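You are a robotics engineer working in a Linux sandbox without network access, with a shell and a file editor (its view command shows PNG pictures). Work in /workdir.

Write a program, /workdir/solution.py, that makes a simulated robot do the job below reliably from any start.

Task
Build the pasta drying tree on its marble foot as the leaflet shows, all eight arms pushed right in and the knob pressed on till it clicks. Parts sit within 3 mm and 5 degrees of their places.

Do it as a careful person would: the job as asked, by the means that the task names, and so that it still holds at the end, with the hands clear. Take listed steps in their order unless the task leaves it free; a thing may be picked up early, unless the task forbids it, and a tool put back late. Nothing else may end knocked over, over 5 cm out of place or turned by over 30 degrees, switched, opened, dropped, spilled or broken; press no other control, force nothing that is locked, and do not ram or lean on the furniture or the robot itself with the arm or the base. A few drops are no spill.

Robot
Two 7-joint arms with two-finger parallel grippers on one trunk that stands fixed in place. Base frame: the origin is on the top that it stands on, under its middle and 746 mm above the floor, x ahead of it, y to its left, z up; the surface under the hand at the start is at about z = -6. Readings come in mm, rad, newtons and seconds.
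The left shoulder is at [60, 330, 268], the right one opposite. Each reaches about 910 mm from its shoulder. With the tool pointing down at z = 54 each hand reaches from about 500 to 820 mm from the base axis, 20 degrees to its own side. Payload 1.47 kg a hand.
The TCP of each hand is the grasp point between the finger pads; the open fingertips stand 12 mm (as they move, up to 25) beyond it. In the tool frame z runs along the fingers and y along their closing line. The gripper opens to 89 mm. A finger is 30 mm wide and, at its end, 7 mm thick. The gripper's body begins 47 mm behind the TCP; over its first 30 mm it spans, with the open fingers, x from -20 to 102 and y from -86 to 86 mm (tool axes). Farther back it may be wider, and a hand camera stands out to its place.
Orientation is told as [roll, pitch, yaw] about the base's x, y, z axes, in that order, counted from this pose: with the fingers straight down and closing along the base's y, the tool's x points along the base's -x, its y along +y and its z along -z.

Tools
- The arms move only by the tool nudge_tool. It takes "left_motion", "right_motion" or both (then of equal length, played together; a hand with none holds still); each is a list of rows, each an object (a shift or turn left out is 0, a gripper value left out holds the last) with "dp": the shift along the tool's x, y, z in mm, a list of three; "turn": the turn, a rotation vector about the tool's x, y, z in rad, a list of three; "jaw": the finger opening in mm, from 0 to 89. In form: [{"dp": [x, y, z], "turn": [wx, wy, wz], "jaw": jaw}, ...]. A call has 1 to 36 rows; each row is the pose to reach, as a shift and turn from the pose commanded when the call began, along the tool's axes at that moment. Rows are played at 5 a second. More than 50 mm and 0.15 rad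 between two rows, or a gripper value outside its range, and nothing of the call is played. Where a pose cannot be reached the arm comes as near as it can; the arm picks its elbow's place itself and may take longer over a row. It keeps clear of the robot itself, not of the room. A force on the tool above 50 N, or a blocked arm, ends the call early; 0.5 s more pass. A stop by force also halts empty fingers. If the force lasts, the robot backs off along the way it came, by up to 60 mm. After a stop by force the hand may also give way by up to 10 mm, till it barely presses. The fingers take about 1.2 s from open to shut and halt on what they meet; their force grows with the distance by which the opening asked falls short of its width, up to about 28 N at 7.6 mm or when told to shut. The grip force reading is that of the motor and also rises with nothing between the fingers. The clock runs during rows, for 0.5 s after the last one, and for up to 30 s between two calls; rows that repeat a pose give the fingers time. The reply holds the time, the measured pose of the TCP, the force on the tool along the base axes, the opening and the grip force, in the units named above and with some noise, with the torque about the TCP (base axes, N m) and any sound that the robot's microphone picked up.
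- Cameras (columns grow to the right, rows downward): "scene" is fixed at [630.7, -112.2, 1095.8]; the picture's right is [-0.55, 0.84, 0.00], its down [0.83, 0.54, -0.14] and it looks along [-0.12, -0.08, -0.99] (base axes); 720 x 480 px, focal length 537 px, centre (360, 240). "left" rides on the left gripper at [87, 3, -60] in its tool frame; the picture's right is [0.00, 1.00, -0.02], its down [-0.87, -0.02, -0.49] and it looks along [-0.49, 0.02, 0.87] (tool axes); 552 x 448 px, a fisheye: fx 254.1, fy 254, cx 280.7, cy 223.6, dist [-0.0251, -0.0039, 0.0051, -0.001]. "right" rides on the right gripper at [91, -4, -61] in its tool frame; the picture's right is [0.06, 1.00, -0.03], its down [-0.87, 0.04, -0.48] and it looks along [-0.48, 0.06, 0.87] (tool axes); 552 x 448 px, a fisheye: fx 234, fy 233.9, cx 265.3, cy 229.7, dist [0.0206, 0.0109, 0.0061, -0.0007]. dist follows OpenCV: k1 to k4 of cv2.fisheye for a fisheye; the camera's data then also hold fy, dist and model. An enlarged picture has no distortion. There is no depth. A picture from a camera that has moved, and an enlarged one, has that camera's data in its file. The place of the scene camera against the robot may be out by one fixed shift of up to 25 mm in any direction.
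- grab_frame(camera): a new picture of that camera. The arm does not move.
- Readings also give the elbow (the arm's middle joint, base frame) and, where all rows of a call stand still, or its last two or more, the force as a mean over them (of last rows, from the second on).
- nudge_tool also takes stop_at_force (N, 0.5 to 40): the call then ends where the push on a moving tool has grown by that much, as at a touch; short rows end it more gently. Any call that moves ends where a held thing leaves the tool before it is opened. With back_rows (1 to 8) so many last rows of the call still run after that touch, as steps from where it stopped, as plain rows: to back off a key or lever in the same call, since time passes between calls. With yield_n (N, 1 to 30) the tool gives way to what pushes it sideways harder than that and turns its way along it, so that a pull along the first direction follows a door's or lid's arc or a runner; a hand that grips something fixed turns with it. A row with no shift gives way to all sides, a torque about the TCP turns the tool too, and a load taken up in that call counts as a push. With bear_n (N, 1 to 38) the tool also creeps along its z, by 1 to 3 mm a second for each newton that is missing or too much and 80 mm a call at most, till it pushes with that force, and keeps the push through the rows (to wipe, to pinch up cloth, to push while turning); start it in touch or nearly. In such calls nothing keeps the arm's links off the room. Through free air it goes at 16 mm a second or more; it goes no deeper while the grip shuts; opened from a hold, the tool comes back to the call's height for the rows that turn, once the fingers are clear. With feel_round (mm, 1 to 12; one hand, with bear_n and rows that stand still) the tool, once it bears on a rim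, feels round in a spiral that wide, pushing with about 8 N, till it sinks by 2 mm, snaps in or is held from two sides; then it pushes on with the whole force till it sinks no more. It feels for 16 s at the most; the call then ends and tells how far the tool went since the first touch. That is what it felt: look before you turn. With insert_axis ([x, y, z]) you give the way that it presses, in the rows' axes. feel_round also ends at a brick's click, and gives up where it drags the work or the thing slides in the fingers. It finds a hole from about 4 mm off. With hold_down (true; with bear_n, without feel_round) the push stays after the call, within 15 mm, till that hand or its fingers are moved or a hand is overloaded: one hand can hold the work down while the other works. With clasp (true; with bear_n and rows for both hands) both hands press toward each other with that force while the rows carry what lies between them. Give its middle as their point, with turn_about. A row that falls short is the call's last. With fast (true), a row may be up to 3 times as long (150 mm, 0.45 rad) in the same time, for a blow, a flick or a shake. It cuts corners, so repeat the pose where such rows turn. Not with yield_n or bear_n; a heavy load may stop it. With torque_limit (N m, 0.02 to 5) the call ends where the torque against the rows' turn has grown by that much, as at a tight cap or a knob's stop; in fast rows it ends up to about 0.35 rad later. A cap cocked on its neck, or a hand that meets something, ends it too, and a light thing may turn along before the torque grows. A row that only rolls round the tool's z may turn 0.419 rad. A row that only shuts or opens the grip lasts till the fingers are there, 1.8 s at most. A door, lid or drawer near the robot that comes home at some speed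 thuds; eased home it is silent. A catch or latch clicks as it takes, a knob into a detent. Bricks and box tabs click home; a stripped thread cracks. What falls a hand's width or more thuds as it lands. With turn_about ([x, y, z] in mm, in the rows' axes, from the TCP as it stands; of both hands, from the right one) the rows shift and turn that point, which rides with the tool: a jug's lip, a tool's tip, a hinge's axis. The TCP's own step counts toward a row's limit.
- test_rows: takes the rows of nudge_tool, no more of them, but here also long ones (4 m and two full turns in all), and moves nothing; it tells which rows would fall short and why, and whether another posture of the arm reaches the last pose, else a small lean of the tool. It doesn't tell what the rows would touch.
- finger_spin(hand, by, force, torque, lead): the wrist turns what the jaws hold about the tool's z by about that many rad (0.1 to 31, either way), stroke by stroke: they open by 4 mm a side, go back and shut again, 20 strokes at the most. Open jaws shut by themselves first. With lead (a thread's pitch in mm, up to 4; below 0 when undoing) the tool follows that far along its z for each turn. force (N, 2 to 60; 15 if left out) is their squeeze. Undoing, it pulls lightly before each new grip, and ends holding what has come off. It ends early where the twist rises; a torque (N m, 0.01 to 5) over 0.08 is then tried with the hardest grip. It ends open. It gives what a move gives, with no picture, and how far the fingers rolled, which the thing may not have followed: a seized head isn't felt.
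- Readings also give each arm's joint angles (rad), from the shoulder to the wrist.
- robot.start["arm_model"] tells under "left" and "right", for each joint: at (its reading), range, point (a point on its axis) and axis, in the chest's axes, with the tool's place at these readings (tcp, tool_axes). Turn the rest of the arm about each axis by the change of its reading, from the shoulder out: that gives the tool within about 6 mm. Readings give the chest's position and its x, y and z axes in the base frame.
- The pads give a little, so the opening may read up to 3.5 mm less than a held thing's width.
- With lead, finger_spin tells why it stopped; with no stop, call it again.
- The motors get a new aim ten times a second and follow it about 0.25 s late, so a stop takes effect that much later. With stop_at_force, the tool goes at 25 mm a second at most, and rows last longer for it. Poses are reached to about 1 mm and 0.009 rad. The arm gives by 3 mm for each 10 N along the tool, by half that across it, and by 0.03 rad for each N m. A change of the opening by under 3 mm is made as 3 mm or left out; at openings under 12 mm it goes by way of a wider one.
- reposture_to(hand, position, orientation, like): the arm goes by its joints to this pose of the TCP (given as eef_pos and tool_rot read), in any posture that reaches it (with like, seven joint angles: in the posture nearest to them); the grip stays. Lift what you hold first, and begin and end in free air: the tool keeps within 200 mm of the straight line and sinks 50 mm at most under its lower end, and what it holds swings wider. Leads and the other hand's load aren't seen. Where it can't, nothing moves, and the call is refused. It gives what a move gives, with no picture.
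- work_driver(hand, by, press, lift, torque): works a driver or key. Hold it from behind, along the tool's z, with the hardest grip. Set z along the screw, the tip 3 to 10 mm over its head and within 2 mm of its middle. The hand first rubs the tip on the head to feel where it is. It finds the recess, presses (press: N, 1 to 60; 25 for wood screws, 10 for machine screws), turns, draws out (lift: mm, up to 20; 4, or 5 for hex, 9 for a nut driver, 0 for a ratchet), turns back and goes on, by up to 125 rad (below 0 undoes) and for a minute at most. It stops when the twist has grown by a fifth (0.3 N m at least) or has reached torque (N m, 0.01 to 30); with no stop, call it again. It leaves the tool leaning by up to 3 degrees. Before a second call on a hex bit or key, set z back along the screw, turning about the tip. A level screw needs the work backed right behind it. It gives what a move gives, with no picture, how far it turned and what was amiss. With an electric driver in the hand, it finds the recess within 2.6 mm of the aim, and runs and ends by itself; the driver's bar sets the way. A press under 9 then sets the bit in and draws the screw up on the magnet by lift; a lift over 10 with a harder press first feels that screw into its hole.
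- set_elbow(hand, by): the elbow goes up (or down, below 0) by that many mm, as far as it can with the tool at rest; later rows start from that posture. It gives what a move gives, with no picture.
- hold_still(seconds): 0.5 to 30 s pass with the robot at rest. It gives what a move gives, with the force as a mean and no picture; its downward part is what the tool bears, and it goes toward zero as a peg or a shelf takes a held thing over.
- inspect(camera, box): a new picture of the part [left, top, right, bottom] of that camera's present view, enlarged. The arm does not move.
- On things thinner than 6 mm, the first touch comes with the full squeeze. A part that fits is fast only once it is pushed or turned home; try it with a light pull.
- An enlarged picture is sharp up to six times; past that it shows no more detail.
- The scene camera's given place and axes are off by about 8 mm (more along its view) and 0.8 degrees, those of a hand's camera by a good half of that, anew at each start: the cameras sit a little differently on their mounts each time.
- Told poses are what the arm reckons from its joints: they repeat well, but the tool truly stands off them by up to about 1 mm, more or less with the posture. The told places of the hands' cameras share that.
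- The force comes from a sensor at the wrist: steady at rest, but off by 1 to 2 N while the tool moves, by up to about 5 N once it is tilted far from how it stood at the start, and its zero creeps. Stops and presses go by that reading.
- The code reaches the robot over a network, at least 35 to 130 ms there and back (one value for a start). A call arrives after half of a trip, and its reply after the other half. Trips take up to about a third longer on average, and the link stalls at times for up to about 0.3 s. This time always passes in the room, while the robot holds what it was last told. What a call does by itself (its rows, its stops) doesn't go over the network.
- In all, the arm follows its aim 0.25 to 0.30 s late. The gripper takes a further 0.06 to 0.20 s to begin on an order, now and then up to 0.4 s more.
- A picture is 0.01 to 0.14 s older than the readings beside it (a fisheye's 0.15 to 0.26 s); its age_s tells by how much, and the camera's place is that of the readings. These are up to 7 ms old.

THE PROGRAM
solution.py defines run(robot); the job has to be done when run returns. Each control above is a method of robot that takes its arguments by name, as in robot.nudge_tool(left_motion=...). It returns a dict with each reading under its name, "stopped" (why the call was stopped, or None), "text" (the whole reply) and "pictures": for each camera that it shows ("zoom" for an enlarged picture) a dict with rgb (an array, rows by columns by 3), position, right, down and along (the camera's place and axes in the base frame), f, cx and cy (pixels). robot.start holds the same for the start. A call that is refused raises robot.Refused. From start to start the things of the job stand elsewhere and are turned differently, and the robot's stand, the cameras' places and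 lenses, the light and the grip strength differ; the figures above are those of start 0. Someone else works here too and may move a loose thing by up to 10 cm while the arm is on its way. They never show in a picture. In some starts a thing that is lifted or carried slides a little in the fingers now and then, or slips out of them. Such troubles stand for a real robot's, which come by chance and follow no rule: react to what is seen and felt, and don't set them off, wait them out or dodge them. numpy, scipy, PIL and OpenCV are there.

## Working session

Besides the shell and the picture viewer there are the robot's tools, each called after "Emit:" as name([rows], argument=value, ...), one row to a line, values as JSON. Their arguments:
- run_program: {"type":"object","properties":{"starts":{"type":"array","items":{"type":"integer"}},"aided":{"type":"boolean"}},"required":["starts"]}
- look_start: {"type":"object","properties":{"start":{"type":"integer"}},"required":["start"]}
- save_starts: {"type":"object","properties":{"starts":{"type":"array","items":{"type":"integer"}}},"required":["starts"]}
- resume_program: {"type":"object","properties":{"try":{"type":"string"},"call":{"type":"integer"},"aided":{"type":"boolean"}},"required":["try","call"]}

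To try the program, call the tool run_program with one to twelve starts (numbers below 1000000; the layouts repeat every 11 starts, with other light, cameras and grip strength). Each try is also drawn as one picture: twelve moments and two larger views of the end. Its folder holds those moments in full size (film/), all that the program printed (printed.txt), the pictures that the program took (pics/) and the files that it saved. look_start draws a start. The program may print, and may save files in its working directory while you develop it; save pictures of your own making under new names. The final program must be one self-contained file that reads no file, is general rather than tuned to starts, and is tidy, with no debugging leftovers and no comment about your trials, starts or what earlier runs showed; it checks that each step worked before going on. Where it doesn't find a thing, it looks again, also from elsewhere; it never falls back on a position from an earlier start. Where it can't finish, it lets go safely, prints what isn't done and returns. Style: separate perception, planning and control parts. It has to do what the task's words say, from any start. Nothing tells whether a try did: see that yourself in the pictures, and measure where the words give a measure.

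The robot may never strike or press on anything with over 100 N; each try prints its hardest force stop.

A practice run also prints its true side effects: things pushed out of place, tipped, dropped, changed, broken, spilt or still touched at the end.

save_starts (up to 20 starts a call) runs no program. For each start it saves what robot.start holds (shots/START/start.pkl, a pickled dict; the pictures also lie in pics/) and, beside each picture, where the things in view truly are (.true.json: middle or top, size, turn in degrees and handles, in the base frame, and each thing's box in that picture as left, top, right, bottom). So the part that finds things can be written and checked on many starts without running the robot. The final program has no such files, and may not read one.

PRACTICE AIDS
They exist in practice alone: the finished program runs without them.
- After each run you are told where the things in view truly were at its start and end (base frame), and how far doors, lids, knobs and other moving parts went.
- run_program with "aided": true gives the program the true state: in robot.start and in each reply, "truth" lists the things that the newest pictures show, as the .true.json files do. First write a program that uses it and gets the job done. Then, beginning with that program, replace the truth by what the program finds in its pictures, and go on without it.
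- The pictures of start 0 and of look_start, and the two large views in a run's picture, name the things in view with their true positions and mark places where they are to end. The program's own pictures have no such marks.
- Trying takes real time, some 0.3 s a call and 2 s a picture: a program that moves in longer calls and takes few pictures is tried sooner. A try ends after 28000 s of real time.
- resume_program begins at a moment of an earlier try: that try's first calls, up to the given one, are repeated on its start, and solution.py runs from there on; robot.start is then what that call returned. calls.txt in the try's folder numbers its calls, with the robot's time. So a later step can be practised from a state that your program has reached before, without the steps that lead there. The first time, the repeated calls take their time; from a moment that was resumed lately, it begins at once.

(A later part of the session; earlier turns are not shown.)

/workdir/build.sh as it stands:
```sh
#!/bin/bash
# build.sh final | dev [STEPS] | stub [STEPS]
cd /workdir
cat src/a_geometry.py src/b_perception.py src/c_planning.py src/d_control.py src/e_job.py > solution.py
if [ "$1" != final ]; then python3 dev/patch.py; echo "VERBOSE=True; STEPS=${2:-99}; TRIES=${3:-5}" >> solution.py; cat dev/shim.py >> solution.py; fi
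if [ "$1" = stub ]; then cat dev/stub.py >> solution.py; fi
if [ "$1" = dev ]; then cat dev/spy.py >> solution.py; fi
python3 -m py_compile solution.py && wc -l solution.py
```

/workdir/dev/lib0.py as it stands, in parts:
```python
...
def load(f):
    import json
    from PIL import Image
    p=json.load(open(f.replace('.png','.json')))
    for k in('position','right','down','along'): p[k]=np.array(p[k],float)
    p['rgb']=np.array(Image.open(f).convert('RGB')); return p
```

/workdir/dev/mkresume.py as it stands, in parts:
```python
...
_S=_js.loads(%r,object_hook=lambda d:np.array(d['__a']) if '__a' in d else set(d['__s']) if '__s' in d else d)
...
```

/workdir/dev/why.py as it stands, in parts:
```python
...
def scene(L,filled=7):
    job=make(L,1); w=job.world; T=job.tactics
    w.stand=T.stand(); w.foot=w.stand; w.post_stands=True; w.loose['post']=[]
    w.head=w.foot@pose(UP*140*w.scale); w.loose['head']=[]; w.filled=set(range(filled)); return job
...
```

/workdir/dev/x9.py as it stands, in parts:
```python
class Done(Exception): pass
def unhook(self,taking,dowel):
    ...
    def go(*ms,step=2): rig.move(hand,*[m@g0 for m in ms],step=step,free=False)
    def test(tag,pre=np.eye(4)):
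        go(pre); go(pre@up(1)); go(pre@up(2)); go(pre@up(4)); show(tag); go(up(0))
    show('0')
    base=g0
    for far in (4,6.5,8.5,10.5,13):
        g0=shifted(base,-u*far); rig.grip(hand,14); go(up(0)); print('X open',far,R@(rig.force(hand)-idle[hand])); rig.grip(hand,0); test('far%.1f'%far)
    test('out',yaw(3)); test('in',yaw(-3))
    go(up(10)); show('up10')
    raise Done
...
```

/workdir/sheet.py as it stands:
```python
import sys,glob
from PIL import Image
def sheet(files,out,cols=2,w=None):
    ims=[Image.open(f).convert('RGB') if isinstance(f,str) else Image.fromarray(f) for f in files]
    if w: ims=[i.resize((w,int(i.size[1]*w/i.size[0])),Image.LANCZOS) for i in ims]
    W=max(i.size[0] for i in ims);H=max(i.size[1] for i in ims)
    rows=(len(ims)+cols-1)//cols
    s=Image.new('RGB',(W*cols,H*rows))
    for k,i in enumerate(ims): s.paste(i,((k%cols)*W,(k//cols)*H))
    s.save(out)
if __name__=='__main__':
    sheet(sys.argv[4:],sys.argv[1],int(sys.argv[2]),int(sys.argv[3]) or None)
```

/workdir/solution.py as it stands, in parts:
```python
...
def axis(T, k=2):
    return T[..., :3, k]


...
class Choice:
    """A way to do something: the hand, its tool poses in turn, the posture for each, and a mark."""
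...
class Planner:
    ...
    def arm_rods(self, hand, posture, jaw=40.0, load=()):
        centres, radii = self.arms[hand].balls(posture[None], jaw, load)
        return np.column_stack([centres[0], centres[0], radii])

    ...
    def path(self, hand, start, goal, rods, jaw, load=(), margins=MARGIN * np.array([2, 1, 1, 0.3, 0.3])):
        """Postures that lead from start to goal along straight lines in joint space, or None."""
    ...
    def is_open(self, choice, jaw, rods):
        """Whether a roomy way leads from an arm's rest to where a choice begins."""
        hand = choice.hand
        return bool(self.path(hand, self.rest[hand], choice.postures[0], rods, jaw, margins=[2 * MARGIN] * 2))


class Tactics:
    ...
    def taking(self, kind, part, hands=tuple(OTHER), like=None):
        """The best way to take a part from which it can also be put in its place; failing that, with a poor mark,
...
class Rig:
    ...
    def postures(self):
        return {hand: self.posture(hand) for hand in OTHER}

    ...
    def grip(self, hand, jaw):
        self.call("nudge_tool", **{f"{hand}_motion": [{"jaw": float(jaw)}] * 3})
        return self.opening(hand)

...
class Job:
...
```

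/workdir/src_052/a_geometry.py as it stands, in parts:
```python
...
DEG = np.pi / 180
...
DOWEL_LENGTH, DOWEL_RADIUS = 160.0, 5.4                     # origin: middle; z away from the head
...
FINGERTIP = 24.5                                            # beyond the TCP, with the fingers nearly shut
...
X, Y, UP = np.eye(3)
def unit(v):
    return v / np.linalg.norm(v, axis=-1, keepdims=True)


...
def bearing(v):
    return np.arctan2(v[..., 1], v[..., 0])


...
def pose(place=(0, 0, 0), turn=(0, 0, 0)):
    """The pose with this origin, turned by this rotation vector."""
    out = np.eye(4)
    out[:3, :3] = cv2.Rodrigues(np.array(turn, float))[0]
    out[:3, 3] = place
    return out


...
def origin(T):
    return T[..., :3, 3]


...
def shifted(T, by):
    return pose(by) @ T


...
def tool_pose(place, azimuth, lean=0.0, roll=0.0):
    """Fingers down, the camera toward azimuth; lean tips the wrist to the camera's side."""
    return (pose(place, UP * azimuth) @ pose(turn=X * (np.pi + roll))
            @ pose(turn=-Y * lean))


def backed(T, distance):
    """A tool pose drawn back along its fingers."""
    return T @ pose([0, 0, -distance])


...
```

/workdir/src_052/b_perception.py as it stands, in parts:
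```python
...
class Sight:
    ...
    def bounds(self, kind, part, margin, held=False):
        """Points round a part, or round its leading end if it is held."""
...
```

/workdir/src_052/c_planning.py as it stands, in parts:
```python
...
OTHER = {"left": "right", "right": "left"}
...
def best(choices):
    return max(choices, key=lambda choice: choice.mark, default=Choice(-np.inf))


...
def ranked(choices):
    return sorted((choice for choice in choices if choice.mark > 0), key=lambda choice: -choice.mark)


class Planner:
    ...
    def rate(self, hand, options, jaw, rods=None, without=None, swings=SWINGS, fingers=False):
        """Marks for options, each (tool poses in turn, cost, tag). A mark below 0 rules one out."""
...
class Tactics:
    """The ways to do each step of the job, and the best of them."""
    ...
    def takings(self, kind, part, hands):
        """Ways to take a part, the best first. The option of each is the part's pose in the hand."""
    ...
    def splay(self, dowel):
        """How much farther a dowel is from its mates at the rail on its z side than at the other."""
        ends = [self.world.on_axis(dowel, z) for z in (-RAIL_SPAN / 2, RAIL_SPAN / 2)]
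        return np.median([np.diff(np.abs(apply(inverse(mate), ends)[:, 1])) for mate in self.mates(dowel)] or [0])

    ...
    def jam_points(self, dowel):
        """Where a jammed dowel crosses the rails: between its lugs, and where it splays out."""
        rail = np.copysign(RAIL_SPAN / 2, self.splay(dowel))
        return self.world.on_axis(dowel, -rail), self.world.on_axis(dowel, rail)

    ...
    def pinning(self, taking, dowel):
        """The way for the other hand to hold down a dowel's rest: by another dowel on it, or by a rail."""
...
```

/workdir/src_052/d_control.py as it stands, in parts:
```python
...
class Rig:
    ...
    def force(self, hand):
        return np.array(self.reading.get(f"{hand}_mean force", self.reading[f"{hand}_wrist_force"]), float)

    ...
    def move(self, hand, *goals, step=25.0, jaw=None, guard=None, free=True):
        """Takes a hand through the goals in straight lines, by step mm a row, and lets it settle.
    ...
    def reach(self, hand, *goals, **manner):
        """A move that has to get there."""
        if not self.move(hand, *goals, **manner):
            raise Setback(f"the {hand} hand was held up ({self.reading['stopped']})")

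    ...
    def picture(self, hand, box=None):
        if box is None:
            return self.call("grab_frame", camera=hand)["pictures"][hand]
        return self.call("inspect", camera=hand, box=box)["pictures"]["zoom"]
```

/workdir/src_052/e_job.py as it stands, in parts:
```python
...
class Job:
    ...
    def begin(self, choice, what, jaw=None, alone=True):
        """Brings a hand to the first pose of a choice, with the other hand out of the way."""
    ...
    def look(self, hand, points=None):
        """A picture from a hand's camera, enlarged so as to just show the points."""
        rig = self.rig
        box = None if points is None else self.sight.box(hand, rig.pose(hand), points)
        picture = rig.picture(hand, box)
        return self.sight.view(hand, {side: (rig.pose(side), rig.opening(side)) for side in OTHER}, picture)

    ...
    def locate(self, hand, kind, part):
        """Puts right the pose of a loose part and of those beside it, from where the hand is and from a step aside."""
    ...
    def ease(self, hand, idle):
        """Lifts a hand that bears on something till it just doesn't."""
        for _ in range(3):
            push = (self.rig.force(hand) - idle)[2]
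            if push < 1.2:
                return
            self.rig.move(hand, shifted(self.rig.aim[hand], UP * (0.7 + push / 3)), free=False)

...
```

Emit:
resume_program(try="041_start43", call=131, aided=true)

```text
start 43: the program ran to its end; ended at 298 s after 35 calls; force stops 0; side effects: yd tree rest left is still touched; yd tree arm2 is still touched; yd tree arm4 is still touched; picture: runs/054_start43/film.png
truly, at the start (base frame, mm): marble foot middle [349.0, -126.0, 7.0], turned 162.0 degrees; square post middle [446.0, -14.0, 7.0], turned -92.0 degrees; round head middle [333.0, -391.0, 32.0], turned 139.0 degrees; dowel arm middle [601.0, -298.0, 11.0], turned -155.0 degrees; dowel arm middle [578.0, -265.0, 11.0], turned -155.0 degrees; dowel arm middle [561.0, -228.0, 11.0], turned -155.0 degrees; dowel arm middle [546.0, -183.0, 11.0], turned -163.0 degrees; dowel arm middle [229.0, 46.0, 11.0], turned -163.0 degrees; dowel arm middle [217.0, 85.0, 11.0], turned -163.0 degrees; dowel arm middle [214.0, 126.0, 11.0], turned -163.0 degrees; dowel arm middle [194.0, 162.0, 11.0], turned -163.0 degrees; green knob middle [114.0, -166.0, 8.0], turned -125.0 degrees; leaflet middle [327.0, -605.0, 127.0], turned 142.0 degrees; dowel rest middle [569.0, -246.0, 3.0], turned 115.0 degrees; dowel rest middle [211.0, 104.0, 3.0], turned 107.0 degrees
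truly, at the end (base frame, mm): marble foot middle [349.0, -126.0, 7.0], turned 162.0 degrees; square post middle [349.0, -126.0, 87.0], turned -108.0 degrees; round head middle [350.0, -126.0, 191.0], turned 163.0 degrees; dowel arm middle [601.0, -299.0, 11.0], turned -156.0 degrees; dowel arm middle [579.0, -265.0, 11.0], turned -155.0 degrees; dowel arm middle [561.0, -228.0, 11.0], turned -155.0 degrees; dowel arm middle [547.0, -183.0, 13.0], turned -163.0 degrees; dowel arm middle [229.0, 46.0, 11.0], turned -163.0 degrees; dowel arm middle [217.0, 85.0, 11.0], turned -163.0 degrees; dowel arm middle [214.0, 126.0, 11.0], turned -163.0 degrees; dowel arm middle [194.0, 162.0, 11.0], turned -163.0 degrees; green knob middle [114.0, -166.0, 8.0], turned -125.0 degrees; dowel rest middle [570.0, -247.0, 3.0], turned 115.0 degrees; leaflet middle [327.0, -605.0, 127.0], turned 142.0 degrees
[0.2 2.5 0. ] M [0.12, -0.11, 0.16] o 12.7  
   . 30 test nud l 296.3 [ 569.8 -175.2   30.3] F [0.8 2.5 0.2] M [0.05, -0.05, 0.11] o 12.7  ['stopped in row 3 (left hand): the held thing left the tool; the commanded pose is now the measured one']
   . 31 test nud l 297.8 [ 570.6 -174.6   31. ] F [ 1.7 -0.2 -0. ] M [0.06, -0.15, 0.2] o 13.1  
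X far4.0 32 F [-1.9  0.7  0.1] M [0.2 1.  1.9] d [-6.2 -0.8  1.7] [-0.1 -4.  -0. ] o 13.1 pin 2.0 dow -163.0 2 [5.0, 21.0] rest 115.0 0 [-6.0, 11.0]
X FREE
```

```bash
cd /workdir && grep -ah "^X\|Error\|Setback" runs/054_*/printed.txt | cut -c1-200
```

```text
X grip left [32.9  0.  17.3] [ -9.9  -0.  -56.2] pin [ 90.5 103.   30.6] outward -1.0
X 0 24 F [-1.4  0.3 -0. ] M [-0.1  0.1  0.4] d [0. 0. 0.] [-0. -0. -0.] o 10.4 pin 20.0 dow -163.0 0 [6.0, 17.0] rest 115.0 0 [-6.0, 11.0]
X open 4 [ 1.5 -0.4  0.4]
X far4.0 32 F [-1.9  0.7  0.1] M [0.2 1.  1.9] d [-6.2 -0.8  1.7] [-0.1 -4.  -0. ] o 13.1 pin 2.0 dow -163.0 2 [5.0, 21.0] rest 115.0 0 [-6.0, 11.0]
X FREE
```

```bash
cd /workdir && grep -a "^   \. \(2[3-9]\|3[0-2]\) " runs/054_*/printed.txt | cut -c1-250; ls runs/054_start43/pics/*zoom.png; python3 sheet.py pics/s.png 3 600 $(ls runs/054_start43/pics/*zoom.png | tail -3)
```

```text
   . 23 unhook nud r 287.3 [ 540.7 -293.    42.3] F [-3.7  0.7 20.1] M [0.0, 0.04, -0.09] o 0.0  
   . 25 unhook nud l 288.9 [ 564.9 -177.2   29.5] F [-0.  -0.1 -0.3] M [0.03, -0.07, 0.0] o 14.4  
   . 26 unhook nud l 290.4 [ 567.5 -176.2   29.6] F [-1.9 -0.2  0.3] M [0.0, 0.01, 0.02] o 14.4  
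   . 27 unhook nud l 292.3 [ 569.5 -174.8   29.8] F [-1.8  1.5  0. ] M [0.09, -0.04, 0.13] o 13.1  
   . 28 test nud l 293.5 [ 569.6 -174.9   29.8] F [-0.2  2.1 -0.1] M [0.09, -0.04, 0.11] o 13.1  
   . 29 test nud l 294.8 [ 569.8 -174.8   30. ] F [0.2 2.5 0. ] M [0.12, -0.11, 0.16] o 12.7  
   . 30 test nud l 296.3 [ 569.8 -175.2   30.3] F [0.8 2.5 0.2] M [0.05, -0.05, 0.11] o 12.7  ['stopped in row 3 (left hand): the held thing left the tool; the commanded pose is now the measured one']
   . 31 test nud l 297.8 [ 570.6 -174.6   31. ] F [ 1.7 -0.2 -0. ] M [0.06, -0.15, 0.2] o 13.1  
runs/054_start43/pics/159_zoom.png
runs/054_start43/pics/167_zoom.png
runs/054_start43/pics/169_zoom.png
runs/054_start43/pics/172_zoom.png
runs/054_start43/pics/186_zoom.png
runs/054_start43/pics/195_zoom.png
```

View /workdir/pics/s.png

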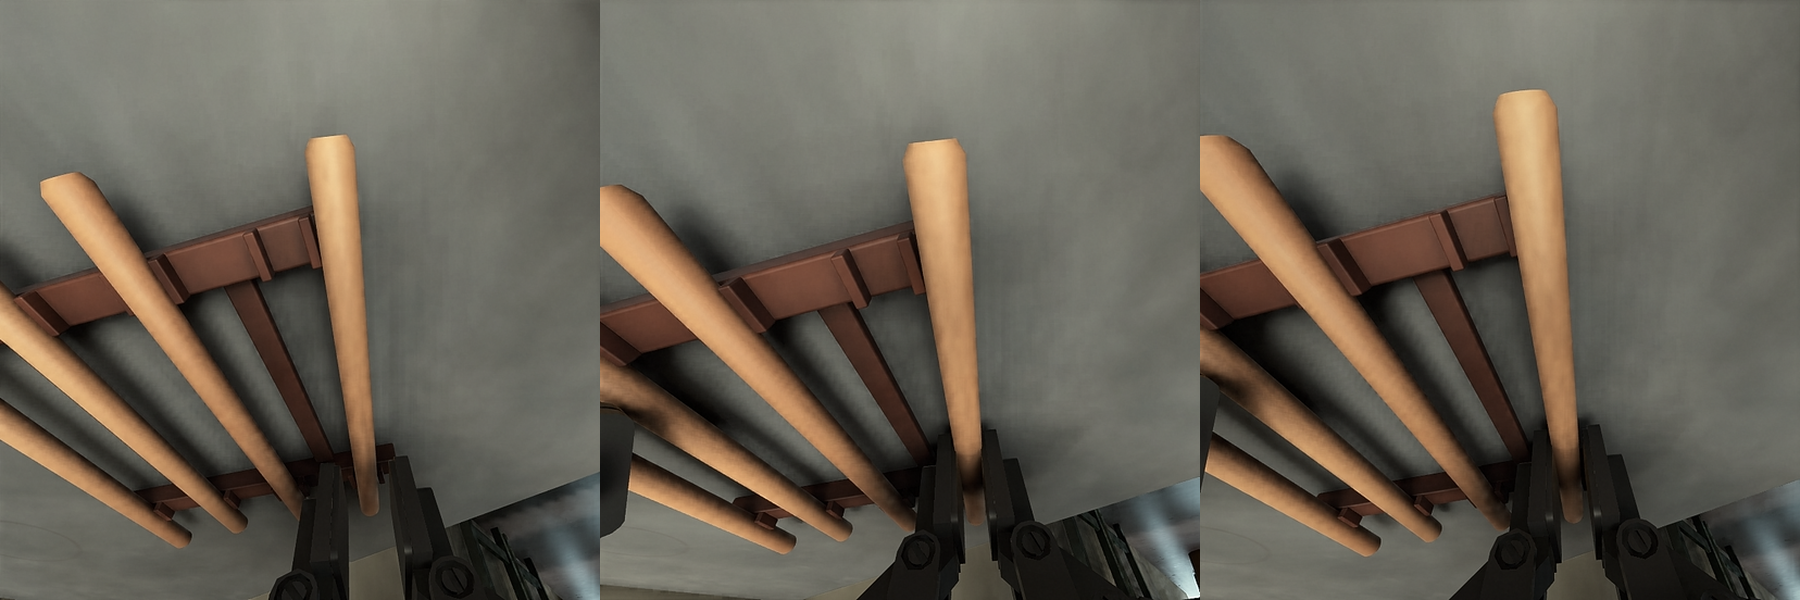

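```bash
cd /workdir && cat > dev/x10.py <<'E'
def pressings(self,dowel):
    w=self.world; A,B=self.jam_points(dowel); u=unit(B-A)
    point=A-u*18*w.scale+UP*DOWEL_RADIUS; options=[]
    for quarter in range(4):
        for lean,roll in ([(l,0) for l in(-45,-25,-12,12,20)] if quarter%2==0 else [(0,r) for r in(-32,-15,15,32)]):
            tool=tool_pose(point,bearing(u)+quarter*np.pi/2,lean*DEG,roll*DEG)
            tool=tool@pose([*np.clip(5*tool[2,:2],-1,1)*[13,5],-FINGERTIP])
            options.append(([backed(shifted(tool,UP*50),60),shifted(tool,UP*20),tool],(abs(lean)+abs(roll))/15+3*(quarter%2==0),(quarter,lean,roll)))
    return ranked([c for h in OTHER for c in self.planner.rate(h,options,0)])
Tactics.leverage=lambda self,d,g,p:35-max(0,70-(p-self.jam_points(d)[0])@unit(np.subtract(*self.jam_points(d)[::-1])))/2
def experiment(job):
    w,T,rig=job.world,job.tactics,job.rig
    dowel=max(w.loose['dowel'],key=lambda d:abs(T.splay(d))*(abs(d[2,2])<0.06))
    T.is_jammed=lambda d:False
    c=best(T.takings('dowel',dowel,OTHER)); job.locate(job.begin(c,'look',jaw=56),'dowel',dowel)
    pairs=[(p,T.pinning(p,dowel)) for p in pressings(T,dowel)[:10]]
    press,pin=max(pairs,key=lambda q:min(q[0].mark,q[1].mark))
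    print('X marks',[(p.hand[0],p.option,round(p.mark),np.round(q.mark)) for p,q in pairs])
    hand=job.begin(press,'press',jaw=0); rig.reach(hand,press.poses[1],step=12)
    helper=job.begin(pin,'pin',jaw=0,alone=False); clear,over,touch=pin.poses
    rig.reach(helper,over,step=12)
    idle={side:rig.force(side) for side in OTHER}
    rig.move(hand,shifted(press.poses[2],-UP*8),step=2,guard=1.5,free=False); job.ease(hand,idle[hand])
    rig.move(helper,shifted(touch,-UP*14),step=2,guard=6,free=False)
    for _ in range(3):
        push=rig.force(helper)-idle[helper]
        rig.move(helper,shifted(rig.aim[helper],np.clip((push-12*UP)/[5,5,3],-6,6)),step=2,free=False)
    A,B=T.jam_points(dowel); u=unit(B-A); R=np.array([u,np.cross(UP,u),UP]); p0=rig.pose(hand)
    print('X press',hand,R@(origin(p0)-A),R@(origin(p0)-origin(press.poses[2])),'pin',R@(origin(rig.pose(helper))-A))
    def show(tag,cam=None):
        Tr=sum([job.look(h,job.sight.bounds('dowel',dowel,18)).picture['truth'] for h in OTHER],[])
        d=min([t for t in Tr if t['name']=='dowel arm'],key=lambda t:np.linalg.norm(t['centre']-origin(dowel)))
        r=[t for t in Tr if 'rest' in t['name'] and np.linalg.norm(t['centre']-origin(dowel))<120][0]
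        print('X',tag,'F',R@(rig.force(hand)-idle[hand]),'d',R@(origin(rig.pose(hand))-origin(p0)),'pin',(rig.force(helper)-idle[helper])[2].round(),'dow',d['centre'],d['yaw'],d['tilt'],d['foot_top_z'],'rest',r['yaw'],r['tilt'],r['foot_top_z'])
        return d['tilt']-r['tilt']
    show('0')
    for k in range(12):
        rig.move(hand,shifted(rig.aim[hand],-UP*1.5),step=1,free=False)
        if show('p%d'%k)>=7 or (rig.force(hand)-idle[hand])[2]>38: break
    rig.move(hand,press.poses[1],step=3); show('off')
    rig.move(helper,over,clear,step=12)
E
python3 dev/mkresume.py 041_start43 6 dev/x10.py
```

```text
2493 solution.py
state at call 131
```

Emit:
resume_program(try="041_start43", call=131, aided=true)

```text
start 43: the program ran to its end; ended at 308 s after 70 calls; force stops 0; side effects: none; picture: runs/055_start43/film.png
truly, at the start (base frame, mm): marble foot middle [349.0, -126.0, 7.0], turned 162.0 degrees; square post middle [446.0, -14.0, 7.0], turned -92.0 degrees; round head middle [333.0, -391.0, 32.0], turned 139.0 degrees; dowel arm middle [601.0, -298.0, 11.0], turned -155.0 degrees; dowel arm middle [578.0, -265.0, 11.0], turned -155.0 degrees; dowel arm middle [561.0, -228.0, 11.0], turned -155.0 degrees; dowel arm middle [546.0, -183.0, 11.0], turned -163.0 degrees; dowel arm middle [229.0, 46.0, 11.0], turned -163.0 degrees; dowel arm middle [217.0, 85.0, 11.0], turned -163.0 degrees; dowel arm middle [214.0, 126.0, 11.0], turned -163.0 degrees; dowel arm middle [194.0, 162.0, 11.0], turned -163.0 degrees; green knob middle [114.0, -166.0, 8.0], turned -125.0 degrees; leaflet middle [327.0, -605.0, 127.0], turned 142.0 degrees; dowel rest middle [569.0, -246.0, 3.0], turned 115.0 degrees; dowel rest middle [211.0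, 104.0, 3.0], turned 107.0 degrees
truly, at the end (base frame, mm): marble foot middle [349.0, -126.0, 7.0], turned 162.0 degrees; square post middle [349.0, -126.0, 87.0], turned -108.0 degrees; round head middle [350.0, -126.0, 191.0], turned 163.0 degrees; dowel arm middle [602.0, -300.0, 11.0], turned -156.0 degrees; dowel arm middle [580.0, -266.0, 11.0], turned -156.0 degrees; dowel arm middle [563.0, -229.0, 11.0], turned -155.0 degrees; dowel arm middle [548.0, -184.0, 11.0], turned -163.0 degrees; dowel arm middle [229.0, 46.0, 11.0], turned -163.0 degrees; dowel arm middle [217.0, 85.0, 11.0], turned -163.0 degrees; dowel arm middle [214.0, 126.0, 11.0], turned -163.0 degrees; dowel arm middle [194.0, 162.0, 11.0], turned -163.0 degrees; green knob middle [114.0, -166.0, 8.0], turned -125.0 degrees; dowel rest middle [571.0, -248.0, 3.0], turned 114.0 degrees; leaflet middle [327.0, -605.0, 127.0], turned 142.0 degrees
4.3 20.4] M [0.17, 0.14, -0.1] o 0.0  
X p11 F [ 2.7 -5.6 20.5] d [-2.   2.3 -0.6] pin 11.0 dow [548.0, -184.0, 11.0] -163.0 0 [6.0, 17.0] rest 114.0 0 [-6.0, 11.0]
   . 64 experiment nud l 303.0 [ 616.9 -162.1   66.1] F [-0.4 -0.1 -0.2] M [0.02, -0.08, -0.01] o 0.0  
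X off F [-0.  -0.1 -0.2] d [-0.7 -0.6 21.7] pin 11.0 dow [548.0, -184.0, 11.0] -163.0 0 [6.0, 17.0] rest 114.0 0 [-6.0, 11.0]
   . 67 experiment nud r 307.1 [ 494.9 -349.3  163.8] F [-0.4  1.4  0.8] M [-0.18, 0.03, -0.13] o 0.0
```

```bash
cd /workdir && grep -ah "^X\|Error\|Setback" runs/055_*/printed.txt | sed 's/np.float64//g' | cut -c1-400
```

```text
X marks [('r', (1, 0, -15), 137, (-inf)), ('r', (3, 0, 15), 137, (-inf)), ('r', (2, -12, 0), 136, (-inf)), ('r', (1, 0, 15), 132, (-inf)), ('r', (3, 0, -15), 131, (-inf)), ('r', (0, 12, 0), 126, (-inf)), ('r', (0, -12, 0), 126, (-inf)), ('r', (0, 20, 0), 126, (-inf)), ('l', (0, 20, 0), 124, (133.0)), ('l', (1, 0, 15), 121, (133.0))]
X press left [-21.3   0.5  31.5] [ 0.1  0.5 -1.5] pin [ 89.8 102.1  30.1]
X 0 F [-0.1 -0.   0.1] d [0. 0. 0.] pin 13.0 dow [546.0, -183.0, 11.0] -163.0 0 [6.0, 17.0] rest 115.0 0 [-6.0, 11.0]
X p0 F [-0.  -0.1  1.4] d [-0.1  0.1 -0.1] pin 13.0 dow [546.0, -183.0, 11.0] -163.0 0 [6.0, 17.0] rest 115.0 0 [-6.0, 11.0]
X p1 F [ 0.7 -1.7  4.6] d [-0.2  0.2 -0.2] pin 12.0 dow [546.0, -183.0, 11.0] -163.0 0 [6.0, 17.0] rest 115.0 0 [-6.0, 11.0]
X p2 F [ 1.1 -2.3  6. ] d [-0.3  0.3 -0.2] pin 12.0 dow [546.0, -183.0, 11.0] -163.0 0 [6.0, 17.0] rest 115.0 0 [-6.0, 11.0]
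X p3 F [ 1.9 -3.8  8.5] d [-0.7  0.3 -0.2] pin 12.0 dow [546.0, -183.0, 11.0] -163.0 0 [6.0, 17.0] rest 115.0 0 [-6.0, 11.0]
X p4 F [ 0.6 -1.8  8.7] d [-0.7  0.3 -0.2] pin 12.0 dow [547.0, -184.0, 11.0] -163.0 0 [6.0, 17.0] rest 115.0 0 [-6.0, 11.0]
X p5 F [ 1.2 -3.  10.8] d [-0.9  0.5 -0.3] pin 11.0 dow [547.0, -184.0, 11.0] -163.0 0 [6.0, 17.0] rest 115.0 0 [-6.0, 11.0]
X p6 F [ 1.8 -3.9 12.4] d [-1.   0.7 -0.4] pin 11.0 dow [547.0, -184.0, 11.0] -163.0 0 [6.0, 17.0] rest 115.0 0 [-6.0, 11.0]
X p7 F [ 2.1 -4.5 13.8] d [-1.2  1.1 -0.5] pin 11.0 dow [547.0, -184.0, 11.0] -163.0 0 [6.0, 17.0] rest 115.0 0 [-6.0, 11.0]
X p8 F [ 3.  -6.1 16.6] d [-1.5  1.4 -0.6] pin 11.0 dow [547.0, -184.0, 11.0] -163.0 0 [6.0, 17.0] rest 115.0 0 [-6.0, 11.0]
X p9 F [ 2.  -5.7 17.4] d [-1.6  1.6 -0.4] pin 11.0 dow [548.0, -184.0, 11.0] -163.0 0 [6.0, 17.0] rest 115.0 0 [-6.0, 11.0]
X p10 F [ 2.4 -5.1 19.1] d [-1.8  1.8 -0.4] pin 11.0 dow [548.0, -184.0, 11.0] -163.0 0 [6.0, 17.0] rest 115.0 0 [-6.0, 11.0]
X p11 F [ 2.7 -5.6 20.5] d [-2.   2.3 -0.6] pin 11.0 dow [548.0, -184.0, 11.0] -163.0 0 [6.0, 17.0] rest 114.0 0 [-6.0, 11.0]
X off F [-0.  -0.1 -0.2] d [-0.7 -0.6 21.7] pin 11.0 dow [548.0, -184.0, 11.0] -163.0 0 [6.0, 17.0] rest 114.0 0 [-6.0, 11.0]
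```

```bash
cd /workdir && python3 - <<'E'
s=open('dev/x10.py').read()
s=s.replace("rig.move(hand,shifted(rig.aim[hand],-UP*1.5),step=1,free=False)","push=rig.force(hand)-idle[hand]; rig.move(hand,shifted(rig.aim[hand],push*[.3,.3,0]-UP*3.5),step=1.5,free=False)").replace("range(12):","range(16):").replace(">38",">41")
open('dev/x10.py','w').write(s)
E
python3 dev/mkresume.py 041_start43 6 dev/x10.py
```

```text
2493 solution.py
state at call 131
```

Emit:
resume_program(try="041_start43", call=131, aided=true)

```text
start 43: the program ran to its end; ended at 310 s after 82 calls; force stops 0; side effects: none; picture: runs/056_start43/film.png
truly, at the start (base frame, mm): marble foot middle [349.0, -126.0, 7.0], turned 162.0 degrees; square post middle [446.0, -14.0, 7.0], turned -92.0 degrees; round head middle [333.0, -391.0, 32.0], turned 139.0 degrees; dowel arm middle [601.0, -298.0, 11.0], turned -155.0 degrees; dowel arm middle [578.0, -265.0, 11.0], turned -155.0 degrees; dowel arm middle [561.0, -228.0, 11.0], turned -155.0 degrees; dowel arm middle [546.0, -183.0, 11.0], turned -163.0 degrees; dowel arm middle [229.0, 46.0, 11.0], turned -163.0 degrees; dowel arm middle [217.0, 85.0, 11.0], turned -163.0 degrees; dowel arm middle [214.0, 126.0, 11.0], turned -163.0 degrees; dowel arm middle [194.0, 162.0, 11.0], turned -163.0 degrees; green knob middle [114.0, -166.0, 8.0], turned -125.0 degrees; leaflet middle [327.0, -605.0, 127.0], turned 142.0 degrees; dowel rest middle [569.0, -246.0, 3.0], turned 115.0 degrees; dowel rest middle [211.0, 104.0, 3.0], turned 107.0 degrees
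truly, at the end (base frame, mm): marble foot middle [349.0, -126.0, 7.0], turned 162.0 degrees; square post middle [349.0, -126.0, 87.0], turned -108.0 degrees; round head middle [350.0, -126.0, 191.0], turned 163.0 degrees; dowel arm middle [603.0, -300.0, 11.0], turned -156.0 degrees; dowel arm middle [580.0, -266.0, 11.0], turned -156.0 degrees; dowel arm middle [563.0, -229.0, 11.0], turned -156.0 degrees; dowel arm middle [549.0, -184.0, 11.0], turned -163.0 degrees; dowel arm middle [229.0, 46.0, 11.0], turned -163.0 degrees; dowel arm middle [217.0, 85.0, 11.0], turned -163.0 degrees; dowel arm middle [214.0, 126.0, 11.0], turned -163.0 degrees; dowel arm middle [194.0, 162.0, 11.0], turned -163.0 degrees; green knob middle [114.0, -166.0, 8.0], turned -125.0 degrees; dowel rest middle [572.0, -248.0, 3.0], turned 114.0 degrees; leaflet middle [327.0, -605.0, 127.0], turned 142.0 degrees
far: 1']
X p15 F [ 0.5 -2.3 20.1] d [-2.6  2.  -0.7] pin 4.0 dow [549.0, -184.0, 12.0] -164.0 1 [5.0, 18.0] rest 114.0 1 [-6.0, 12.0]
   . 76 experiment nud l 305.4 [ 616.7 -162.5   63.7] F [-0.5 -0.1 -0.1] M [0.04, -0.08, 0.0] o 0.0  ['stops so far: 1']
X off F [0.2 0.  0. ] d [-0.9  0.2 19.2] pin 3.0 dow [549.0, -184.0, 11.0] -163.0 0 [6.0, 17.0] rest 114.0 0 [-6.0, 11.0]
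   . 79 experiment nud r 309.5 [ 496.2 -349.1  168.8] F [-0.5  1.3  0.9] M [-0.2, 0.05, -0.12] o 0.0  ['stops so far: 1']
```

```bash
cd /workdir && grep -ah "^X\|Error\|Setback" runs/056_*/printed.txt | tail -n +2 | cut -c1-200
```

```text
X press left [-21.    0.4  32.4] [ 0.3  0.4 -0.5] pin [ 89.9 101.8  30.8]
X 0 F [-0.1  0.1  0.3] d [0. 0. 0.] pin 11.0 dow [546.0, -183.0, 11.0] -163.0 0 [6.0, 17.0] rest 115.0 0 [-6.0, 11.0]
X p0 F [ 0.9 -1.8  4.1] d [-0.1  0.3 -0.3] pin 11.0 dow [546.0, -183.0, 11.0] -163.0 0 [6.0, 17.0] rest 115.0 0 [-6.0, 11.0]
X p1 F [ 0.6 -1.2  8.1] d [-0.2  0.3 -0.3] pin 11.0 dow [546.0, -183.0, 11.0] -163.0 0 [6.0, 17.0] rest 115.0 0 [-6.0, 11.0]
X p2 F [ 2.  -3.8 12.2] d [-0.5  0.4 -0.5] pin 11.0 dow [546.0, -184.0, 11.0] -163.0 0 [6.0, 17.0] rest 115.0 0 [-6.0, 11.0]
X p3 F [ 1.3 -2.4 14.6] d [-0.7  0.5 -0.5] pin 11.0 dow [547.0, -184.0, 11.0] -163.0 0 [6.0, 17.0] rest 115.0 0 [-6.0, 11.0]
X p4 F [ 1.4 -2.5 18.5] d [-0.8  0.6 -0.6] pin 11.0 dow [547.0, -184.0, 11.0] -163.0 0 [6.0, 17.0] rest 115.0 0 [-6.0, 11.0]
X p5 F [ 0.9 -1.6 21.6] d [-0.9  0.6 -0.7] pin 11.0 dow [547.0, -184.0, 11.0] -163.0 0 [6.0, 17.0] rest 115.0 0 [-6.0, 11.0]
X p6 F [ 2.7 -4.8 26.5] d [-1.   0.8 -0.6] pin 11.0 dow [547.0, -184.0, 11.0] -163.0 0 [6.0, 17.0] rest 115.0 0 [-6.0, 11.0]
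X p7 F [ 0.6 -0.7 28.3] d [-1.1  0.8 -0.6] pin 11.0 dow [547.0, -184.0, 11.0] -163.0 0 [6.0, 17.0] rest 115.0 0 [-6.0, 11.0]
X p8 F [ 2.1 -3.3 33.2] d [-1.3  0.9 -0.7] pin 11.0 dow [548.0, -184.0, 11.0] -163.0 0 [5.0, 17.0] rest 115.0 0 [-6.0, 11.0]
X p9 F [ 1.7 -3.  36.1] d [-1.4  1.1 -0.8] pin 10.0 dow [548.0, -184.0, 11.0] -163.0 0 [5.0, 17.0] rest 115.0 0 [-6.0, 12.0]
X p10 F [ 1.4 -3.  40. ] d [-1.4  0.9 -0.1] pin 10.0 dow [548.0, -184.0, 11.0] -163.0 0 [6.0, 17.0] rest 115.0 0 [-6.0, 11.0]
X p11 F [0.6 0.1 6.2] d [-1.5  0.9 -0.2] pin 3.0 dow [548.0, -184.0, 11.0] -163.0 0 [6.0, 17.0] rest 115.0 0 [-6.0, 11.0]
X p12 F [ 1.7 -2.1 10. ] d [-1.9  1.1 -0.6] pin 3.0 dow [548.0, -184.0, 11.0] -163.0 0 [6.0, 17.0] rest 115.0 0 [-6.0, 11.0]
X p13 F [ 2.  -3.8 14.4] d [-2.3  1.3 -0.7] pin 4.0 dow [549.0, -184.0, 11.0] -163.0 1 [5.0, 17.0] rest 114.0 0 [-6.0, 12.0]
X p14 F [ 1.2 -3.1 17.2] d [-2.4  1.8 -0.6] pin 4.0 dow [549.0, -184.0, 12.0] -163.0 1 [5.0, 18.0] rest 114.0 0 [-6.0, 12.0]
X p15 F [ 0.5 -2.3 20.1] d [-2.6  2.  -0.7] pin 4.0 dow [549.0, -184.0, 12.0] -164.0 1 [5.0, 18.0] rest 114.0 1 [-6.0, 12.0]
X off F [0.2 0.  0. ] d [-0.9  0.2 19.2] pin 3.0 dow [549.0, -184.0, 11.0] -163.0 0 [6.0, 17.0] rest 114.0 0 [-6.0, 11.0]
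```

```bash
cd /workdir && python3 - <<'E'
s=open('dev/x9.py').read()
a=s.index("    base=g0"); b=s.index("    go(up(10))")
s=s[:a]+'''    test('rail'); test('out',yaw(3)); test('in',yaw(-3))
    base=g0
    for far in (3,5,7):
        g0=shifted(base,-u*far); rig.grip(hand,13.5); go(pose(-sg*side*2+u*far),pose(-sg*side*2)); print('X open',far,R@(rig.force(hand)-idle[hand])); rig.grip(hand,0); test('far%.1f'%far)
'''+s[b:]
s+='''
def pinning(self,taking,dowel):
    world,options=self.world,[]
    mates=sorted(self.mates(dowel),key=lambda m:np.linalg.norm(origin(m)-origin(dowel))); A,B=self.jam_points(dowel)
    for a,b in zip(mates,mates[1:]):
        u=unit(axis(a)*[1,1,0]); mid=(origin(a)+origin(b))/2; point=mid+u*((B-mid)@u)-UP*4
        for quarter,lean in itertools.product((0,2),(-45,-25,0,15)):
            tool=tool_pose(point,bearing(u)+quarter*np.pi/2,lean*DEG,0)
            tool=tool@pose([*np.clip(4*tool[2,:2],-1,1)*[13,5],-FINGERTIP])
            options.append(([backed(shifted(tool,UP*70),90),shifted(tool,UP*25),tool],abs(lean)/5,None))
    rods=np.vstack([self.planner.arm_rods(taking.hand,posture,18) for posture in taking.postures[1:]])
    choices=ranked(self.planner.rate(OTHER[taking.hand],options,0,rods))
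    return next((c for c in choices[:2] if self.planner.is_open(c,0,rods)),Choice(-np.inf))
Tactics.pinning=pinning
'''
open('dev/x11.py','w').write(s)
E
python3 dev/mkresume.py 041_start43 6 dev/x11.py; cat > /tmp/t.py <<'E'
import sys,pickle,numpy as np
sys.path.insert(0,'/workdir')
import solution as S
st=pickle.load(open('/workdir/shots/43/start.pkl','rb'))
job=S.Job(type('R',(),dict(start=st))); vars(job.world).update(S._S['world']); w=job.world
d=max(w.loose['dowel'],key=lambda d:abs(job.tactics.splay(d))*(abs(d[2,2])<0.06)); d[2,3]=w.table+17; w.stuck.append(d.copy())
for t in job.tactics.takings('dowel',d,S.OTHER): p=job.tactics.pinning(t,d); print(t.hand,t.mark,S.origin(t.poses[2]),p.mark,S.origin(p.poses[2]))
E
OMP_NUM_THREADS=1 python3 /tmp/t.py
```

```text
2493 solution.py
state at call 131
left 113.16936003380722 [ 565.8 -177.3   29.1] 114.07823001658186 [ 534.9 -305.9   32.4]
```

Emit:
resume_program(try="041_start43", call=131, aided=true)

```text
start 43: the program ran to its end; ended at 255 s after 33 calls; force stops 0; side effects: yd tree rest left is still touched; yd tree arm4 is still touched; picture: runs/057_start43/film.png
truly, at the start (base frame, mm): marble foot middle [349.0, -126.0, 7.0], turned 162.0 degrees; square post middle [446.0, -14.0, 7.0], turned -92.0 degrees; round head middle [333.0, -391.0, 32.0], turned 139.0 degrees; dowel arm middle [601.0, -298.0, 11.0], turned -155.0 degrees; dowel arm middle [578.0, -265.0, 11.0], turned -155.0 degrees; dowel arm middle [561.0, -228.0, 11.0], turned -155.0 degrees; dowel arm middle [546.0, -183.0, 11.0], turned -163.0 degrees; dowel arm middle [229.0, 46.0, 11.0], turned -163.0 degrees; dowel arm middle [217.0, 85.0, 11.0], turned -163.0 degrees; dowel arm middle [214.0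, 126.0, 11.0], turned -163.0 degrees; dowel arm middle [194.0, 162.0, 11.0], turned -163.0 degrees; green knob middle [114.0, -166.0, 8.0], turned -125.0 degrees; leaflet middle [327.0, -605.0, 127.0], turned 142.0 degrees; dowel rest middle [569.0, -246.0, 3.0], turned 115.0 degrees; dowel rest middle [211.0, 104.0, 3.0], turned 107.0 degrees
truly, at the end (base frame, mm): marble foot middle [349.0, -126.0, 7.0], turned 162.0 degrees; round head middle [350.0, -126.0, 191.0], turned 163.0 degrees; dowel arm middle [601.0, -298.0, 11.0], turned -155.0 degrees; dowel arm middle [578.0, -265.0, 11.0], turned -155.0 degrees; dowel arm middle [561.0, -228.0, 11.0], turned -155.0 degrees; dowel arm middle [546.0, -184.0, 15.0], turned -162.0 degrees; dowel arm middle [217.0, 85.0, 11.0], turned -163.0 degrees; dowel arm middle [214.0, 126.0, 11.0], turned -163.0 degrees; green knob middle [114.0, -166.0, 8.0], turned -125.0 degrees; dowel rest middle [569.0, -246.0, 3.0], turned 115.0 degrees; leaflet middle [327.0, -605.0, 127.0], turned 142.0 degrees
] F [-0.3 -0.2  0.1] M [0.03, -0.04, 0.0] o 10.4  
   . 27 test nud l 251.7 [ 565.5 -177.4   30.4] F [-0.5  0.2  0.2] M [0.03, 0.05, 0.14] o 10.4  
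   . 28 test nud l 253.0 [ 565.9 -177.4   30.7] F [-0.7 -0.1  2.4] M [0.08, -0.11, 0.31] o 10.4  
   . 29 test nud l 254.5 [ 566.7 -177.1   31.6] F [ 0.7 -1.3  1.4] M [0.06, -0.11, 0.28] o 10.4  
X rail 30 F [-0.6  1.4  1.2] M [0.3 0.9 2.7] d [-1.6  0.1  1.9] [-0.1 -3.9  0.4] o 10.4 pin 21.0 dow -162.0 4 [4.0, 25.0] rest 115.0 0 [-6.0, 11.0]
X FREE
```

```bash
cd /workdir && grep -ah "^X\|Error\|Setback" runs/057_*/printed.txt | cut -c1-200
```

```text
X grip left [32.8  0.  17.4] [ -9.9  -0.  -56.2] pin [101.3 114.   21.9] outward -1.0
X 0 25 F [ 0.   0.1 -0.1] M [ 0.2  0.  -0.1] d [0. 0. 0.] [0. 0. 0.] o 10.4 pin 21.0 dow -163.0 0 [6.0, 17.0] rest 115.0 0 [-6.0, 11.0]
X rail 30 F [-0.6  1.4  1.2] M [0.3 0.9 2.7] d [-1.6  0.1  1.9] [-0.1 -3.9  0.4] o 10.4 pin 21.0 dow -162.0 4 [4.0, 25.0] rest 115.0 0 [-6.0, 11.0]
X FREE
```

```bash
cd /workdir && sed -n 40,189p src/a_geometry.py; grep -n "shaken" src/*.py; python3 - <<'E'
import json,glob,numpy as np
for n in (1,10,12,34,43,0,2,3):
    T=[t for f in glob.glob(f'shots/{n}/pics/*scene.true.json')+glob.glob(f'shots/{n}/*scene.true.json') for t in (lambda j: j if isinstance(j,list) else j.get('things',j))(json.load(open(f)))]
    for r in [t for t in T if 'rest' in t['name']]:
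        a=np.radians(r['yaw']); R=np.array([[np.cos(a),np.sin(a)],[-np.sin(a),np.cos(a)]])
        print(n,r['size'],[(R@np.subtract(t['centre'],r['centre'])[:2]).round().tolist() for t in T if t['name']=='dowel arm' and np.linalg.norm(np.subtract(t['centre'],r['centre']))<90])
E
```

```text
        "knob": [(11.2, 0), (KNOB_RADIUS, 3.5), (KNOB_RADIUS, 18.6), (12.8, 21.1), (6.1, KNOB_HEIGHT)]}
STILL = {"post": [90], "dowel": [90], "head": [0, 51, 90, 144], "knob": [0, 90, 132, 180]}

FINGERTIP = 24.5                                            # beyond the TCP, with the fingers nearly shut

# ======================================================================================
# Geometry
# ======================================================================================

X, Y, UP = np.eye(3)


def unit(v):
    return v / np.linalg.norm(v, axis=-1, keepdims=True)


def heading(angle):
    return np.array([np.cos(angle), np.sin(angle), 0.0])


def bearing(v):
    return np.arctan2(v[..., 1], v[..., 0])


def wrap(angle, period=2 * np.pi):
    return (angle + period / 2) % period - period / 2


def pose(place=(0, 0, 0), turn=(0, 0, 0)):
    """The pose with this origin, turned by this rotation vector."""
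    out = np.eye(4)
    out[:3, :3] = cv2.Rodrigues(np.array(turn, float))[0]
    out[:3, 3] = place
    return out


def pose_along(place, axis):
    """The pose with this origin and z axis, and its y level."""
    return pose(place, UP * bearing(axis)) @ pose(turn=Y * np.arccos(unit(axis)[2]))


def inverse(T):
    return np.linalg.inv(T)


def origin(T):
    return T[..., :3, 3]


def axis(T, k=2):
    return T[..., :3, k]


def tilt_of(T):
    return np.arccos(np.clip(T[2, 2], -1, 1))


def turn_of(T):
    return Rotation.from_matrix(T[:3, :3]).as_rotvec()


def apply(T, points):
    return np.asarray(points, float) @ T[:3, :3].T + T[:3, 3]


def shifted(T, by):
    return pose(by) @ T


def turned(T, about, angle):
    """T, turned round the upright line through a point."""
    return pose(about, UP * angle) @ pose(-about) @ T


def tool_pose(place, azimuth, lean=0.0, roll=0.0):
    """Fingers down, the camera toward azimuth; lean tips the wrist to the camera's side."""
    return (pose(place, UP * azimuth) @ pose(turn=X * (np.pi + roll))
            @ pose(turn=-Y * lean))


def backed(T, distance):
    """A tool pose drawn back along its fingers."""
    return T @ pose([0, 0, -distance])


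def same_place(part, other):
    """Whether two sightings of long parts are of one."""
    ends = apply(inverse(other) @ part, [-50 * UP, 50 * UP])
    return np.abs(ends[:, 1]).max() < 10 and np.linalg.norm(ends.mean(0)) < 100


def is_tipped(kind, part):
    return kind in ROUND and tilt_of(part) > 25 * DEG


class World:
    """What is known of the table and the parts."""

    def __init__(self):
        self.table = -6.0
        self.scale = 1.0
        self.foot = None
        self.loose = {"post": [], "head": [], "dowel": [], "knob": []}
        self.outline = []           # points of the table on which things have been seen to lie
        self.missed = []            # places where parts have gone missing
        self.upset = False          # whether something has fallen among them
        self.seen_dowels = []       # where dowels have lain, and so the rests stand
        self.stuck = []             # dowels that have lifted their rest
        self.shaken = []            # places where a dowel has been worked out of its rest
        self.futile = []            # tool poses that have been tried in vain
        self.stand = None           # the pose in which the foot is to carry the tree
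        self.post_stands = False
        self.head = None            # once it is on the post; its x lies along a face of the post
        self.filled = set()

    @contextmanager
    def supposing(self, **changes):
        kept = {name: getattr(self, name) for name in changes}
        vars(self).update(changes)
        try:
            yield
        finally:
            vars(self).update(kept)

    def seat(self, hole, head=None):
        """The pose of a dowel that is home in this hole of the head."""
        head = self.head if head is None else head
        mouth = pose(np.array([DISC_RADIUS, 0, HOLE_HEIGHT]) * self.scale, Y * (np.pi / 2 - HOLE_RISE))
        out = (DOWEL_LENGTH / 2 - HOLE_DEPTH) * self.scale
        return head @ pose(turn=UP * hole * np.pi / 4) @ mouth @ pose(UP * out)

    def on_axis(self, part, height):
        """The point on a part's axis at this nominal height."""
        return apply(part, UP * height * self.scale)

    def middle(self, kind, part):
        return self.on_axis(part, (HULL[kind][0][1] + HULL[kind][-1][1]) / 2)

    def lowest(self, kind, part):
        tilt = tilt_of(part)
        return part[2, 3] + self.scale * np.dot(HULL[kind], [-np.sin(tilt), np.cos(tilt)]).min()

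    def laid(self, kind, part, spot):
        """A part, turned as it is, with its middle over a spot and its lowest point as high as that."""
        return shifted(part, spot - np.r_[self.middle(kind, part)[:2], self.lowest(kind, part)])


class Setback(Exception):
    """A step did not work; it may be tried again."""

src/a_geometry.py:148:        self.shaken = []            # places where a dowel has been worked out of its rest
src/c_planning.py:633:        shaken = self.world.upset or any(np.linalg.norm(origin(dowel) - place) < 150 for place in self.world.shaken)
src/c_planning.py:634:        return shaken or not self.is_on_rails(dowel) or abs(self.splay(dowel)) > 8
src/e_job.py:248:        self.world.shaken.append(origin(dowel).copy())
1 [154.0, 117.0, 17.0] [[-67.0, 2.0], [-21.0, -0.0], [20.0, -0.0], [61.0, 1.0]]
10 [154.0, 117.0, 17.0] [[-61.0, -7.0], [-21.0, -0.0], [20.0, -0.0], [67.0, -6.0]]
10 [154.0, 117.0, 17.0] [[-61.0, -0.0], [-20.0, -0.0], [20.0, -9.0], [60.0, -1.0]]
12 [154.0, 117.0, 17.0] [[-67.0, 2.0], [-21.0, -0.0], [20.0, -0.0], [61.0, 1.0]]
12 [154.0, 117.0, 17.0] [[-55.0, -27.0], [-18.0, -13.0], [19.0, 3.0], [56.0, 19.0]]
34 [154.0, 117.0, 17.0] [[-67.0, 2.0], [-21.0, -0.0], [20.0, -0.0], [61.0, 1.0]]
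34 [154.0, 117.0, 17.0] [[-55.0, -27.0], [-18.0, -13.0], [19.0, 3.0], [56.0, 19.0]]
43 [154.0, 117.0, 17.0] [[-61.0, -7.0], [-21.0, -0.0], [20.0, -0.0], [67.0, -6.0]]
43 [154.0, 117.0, 17.0] [[-61.0, -0.0], [-20.0, -0.0], [20.0, -9.0], [60.0, -1.0]]
0 [153.0, 117.0, 17.0] [[-60.0, 1.0], [-20.0, 1.0], [20.0, 1.0], [61.0, 0.0]]
0 [153.0, 117.0, 17.0] [[-60.0, -1.0], [-20.0, 0.0], [20.0, -0.0], [47.0, 6.0]]
2 [149.0, 114.0, 16.0] [[-59.0, -1.0], [-33.0, -6.0], [19.0, -1.0], [59.0, -1.0]]
2 [149.0, 114.0, 16.0] [[-60.0, 0.0], [-20.0, 0.0], [20.0, -0.0], [77.0, -5.0]]
3 [166.0, 127.0, 18.0] [[-66.0, 1.0], [-22.0, -1.0], [22.0, -1.0], [66.0, -1.0]]
3 [166.0, 127.0, 18.0] [[-66.0, -5.0], [-22.0, -0.0], [22.0, -1.0], [65.0, 0.0]]
```

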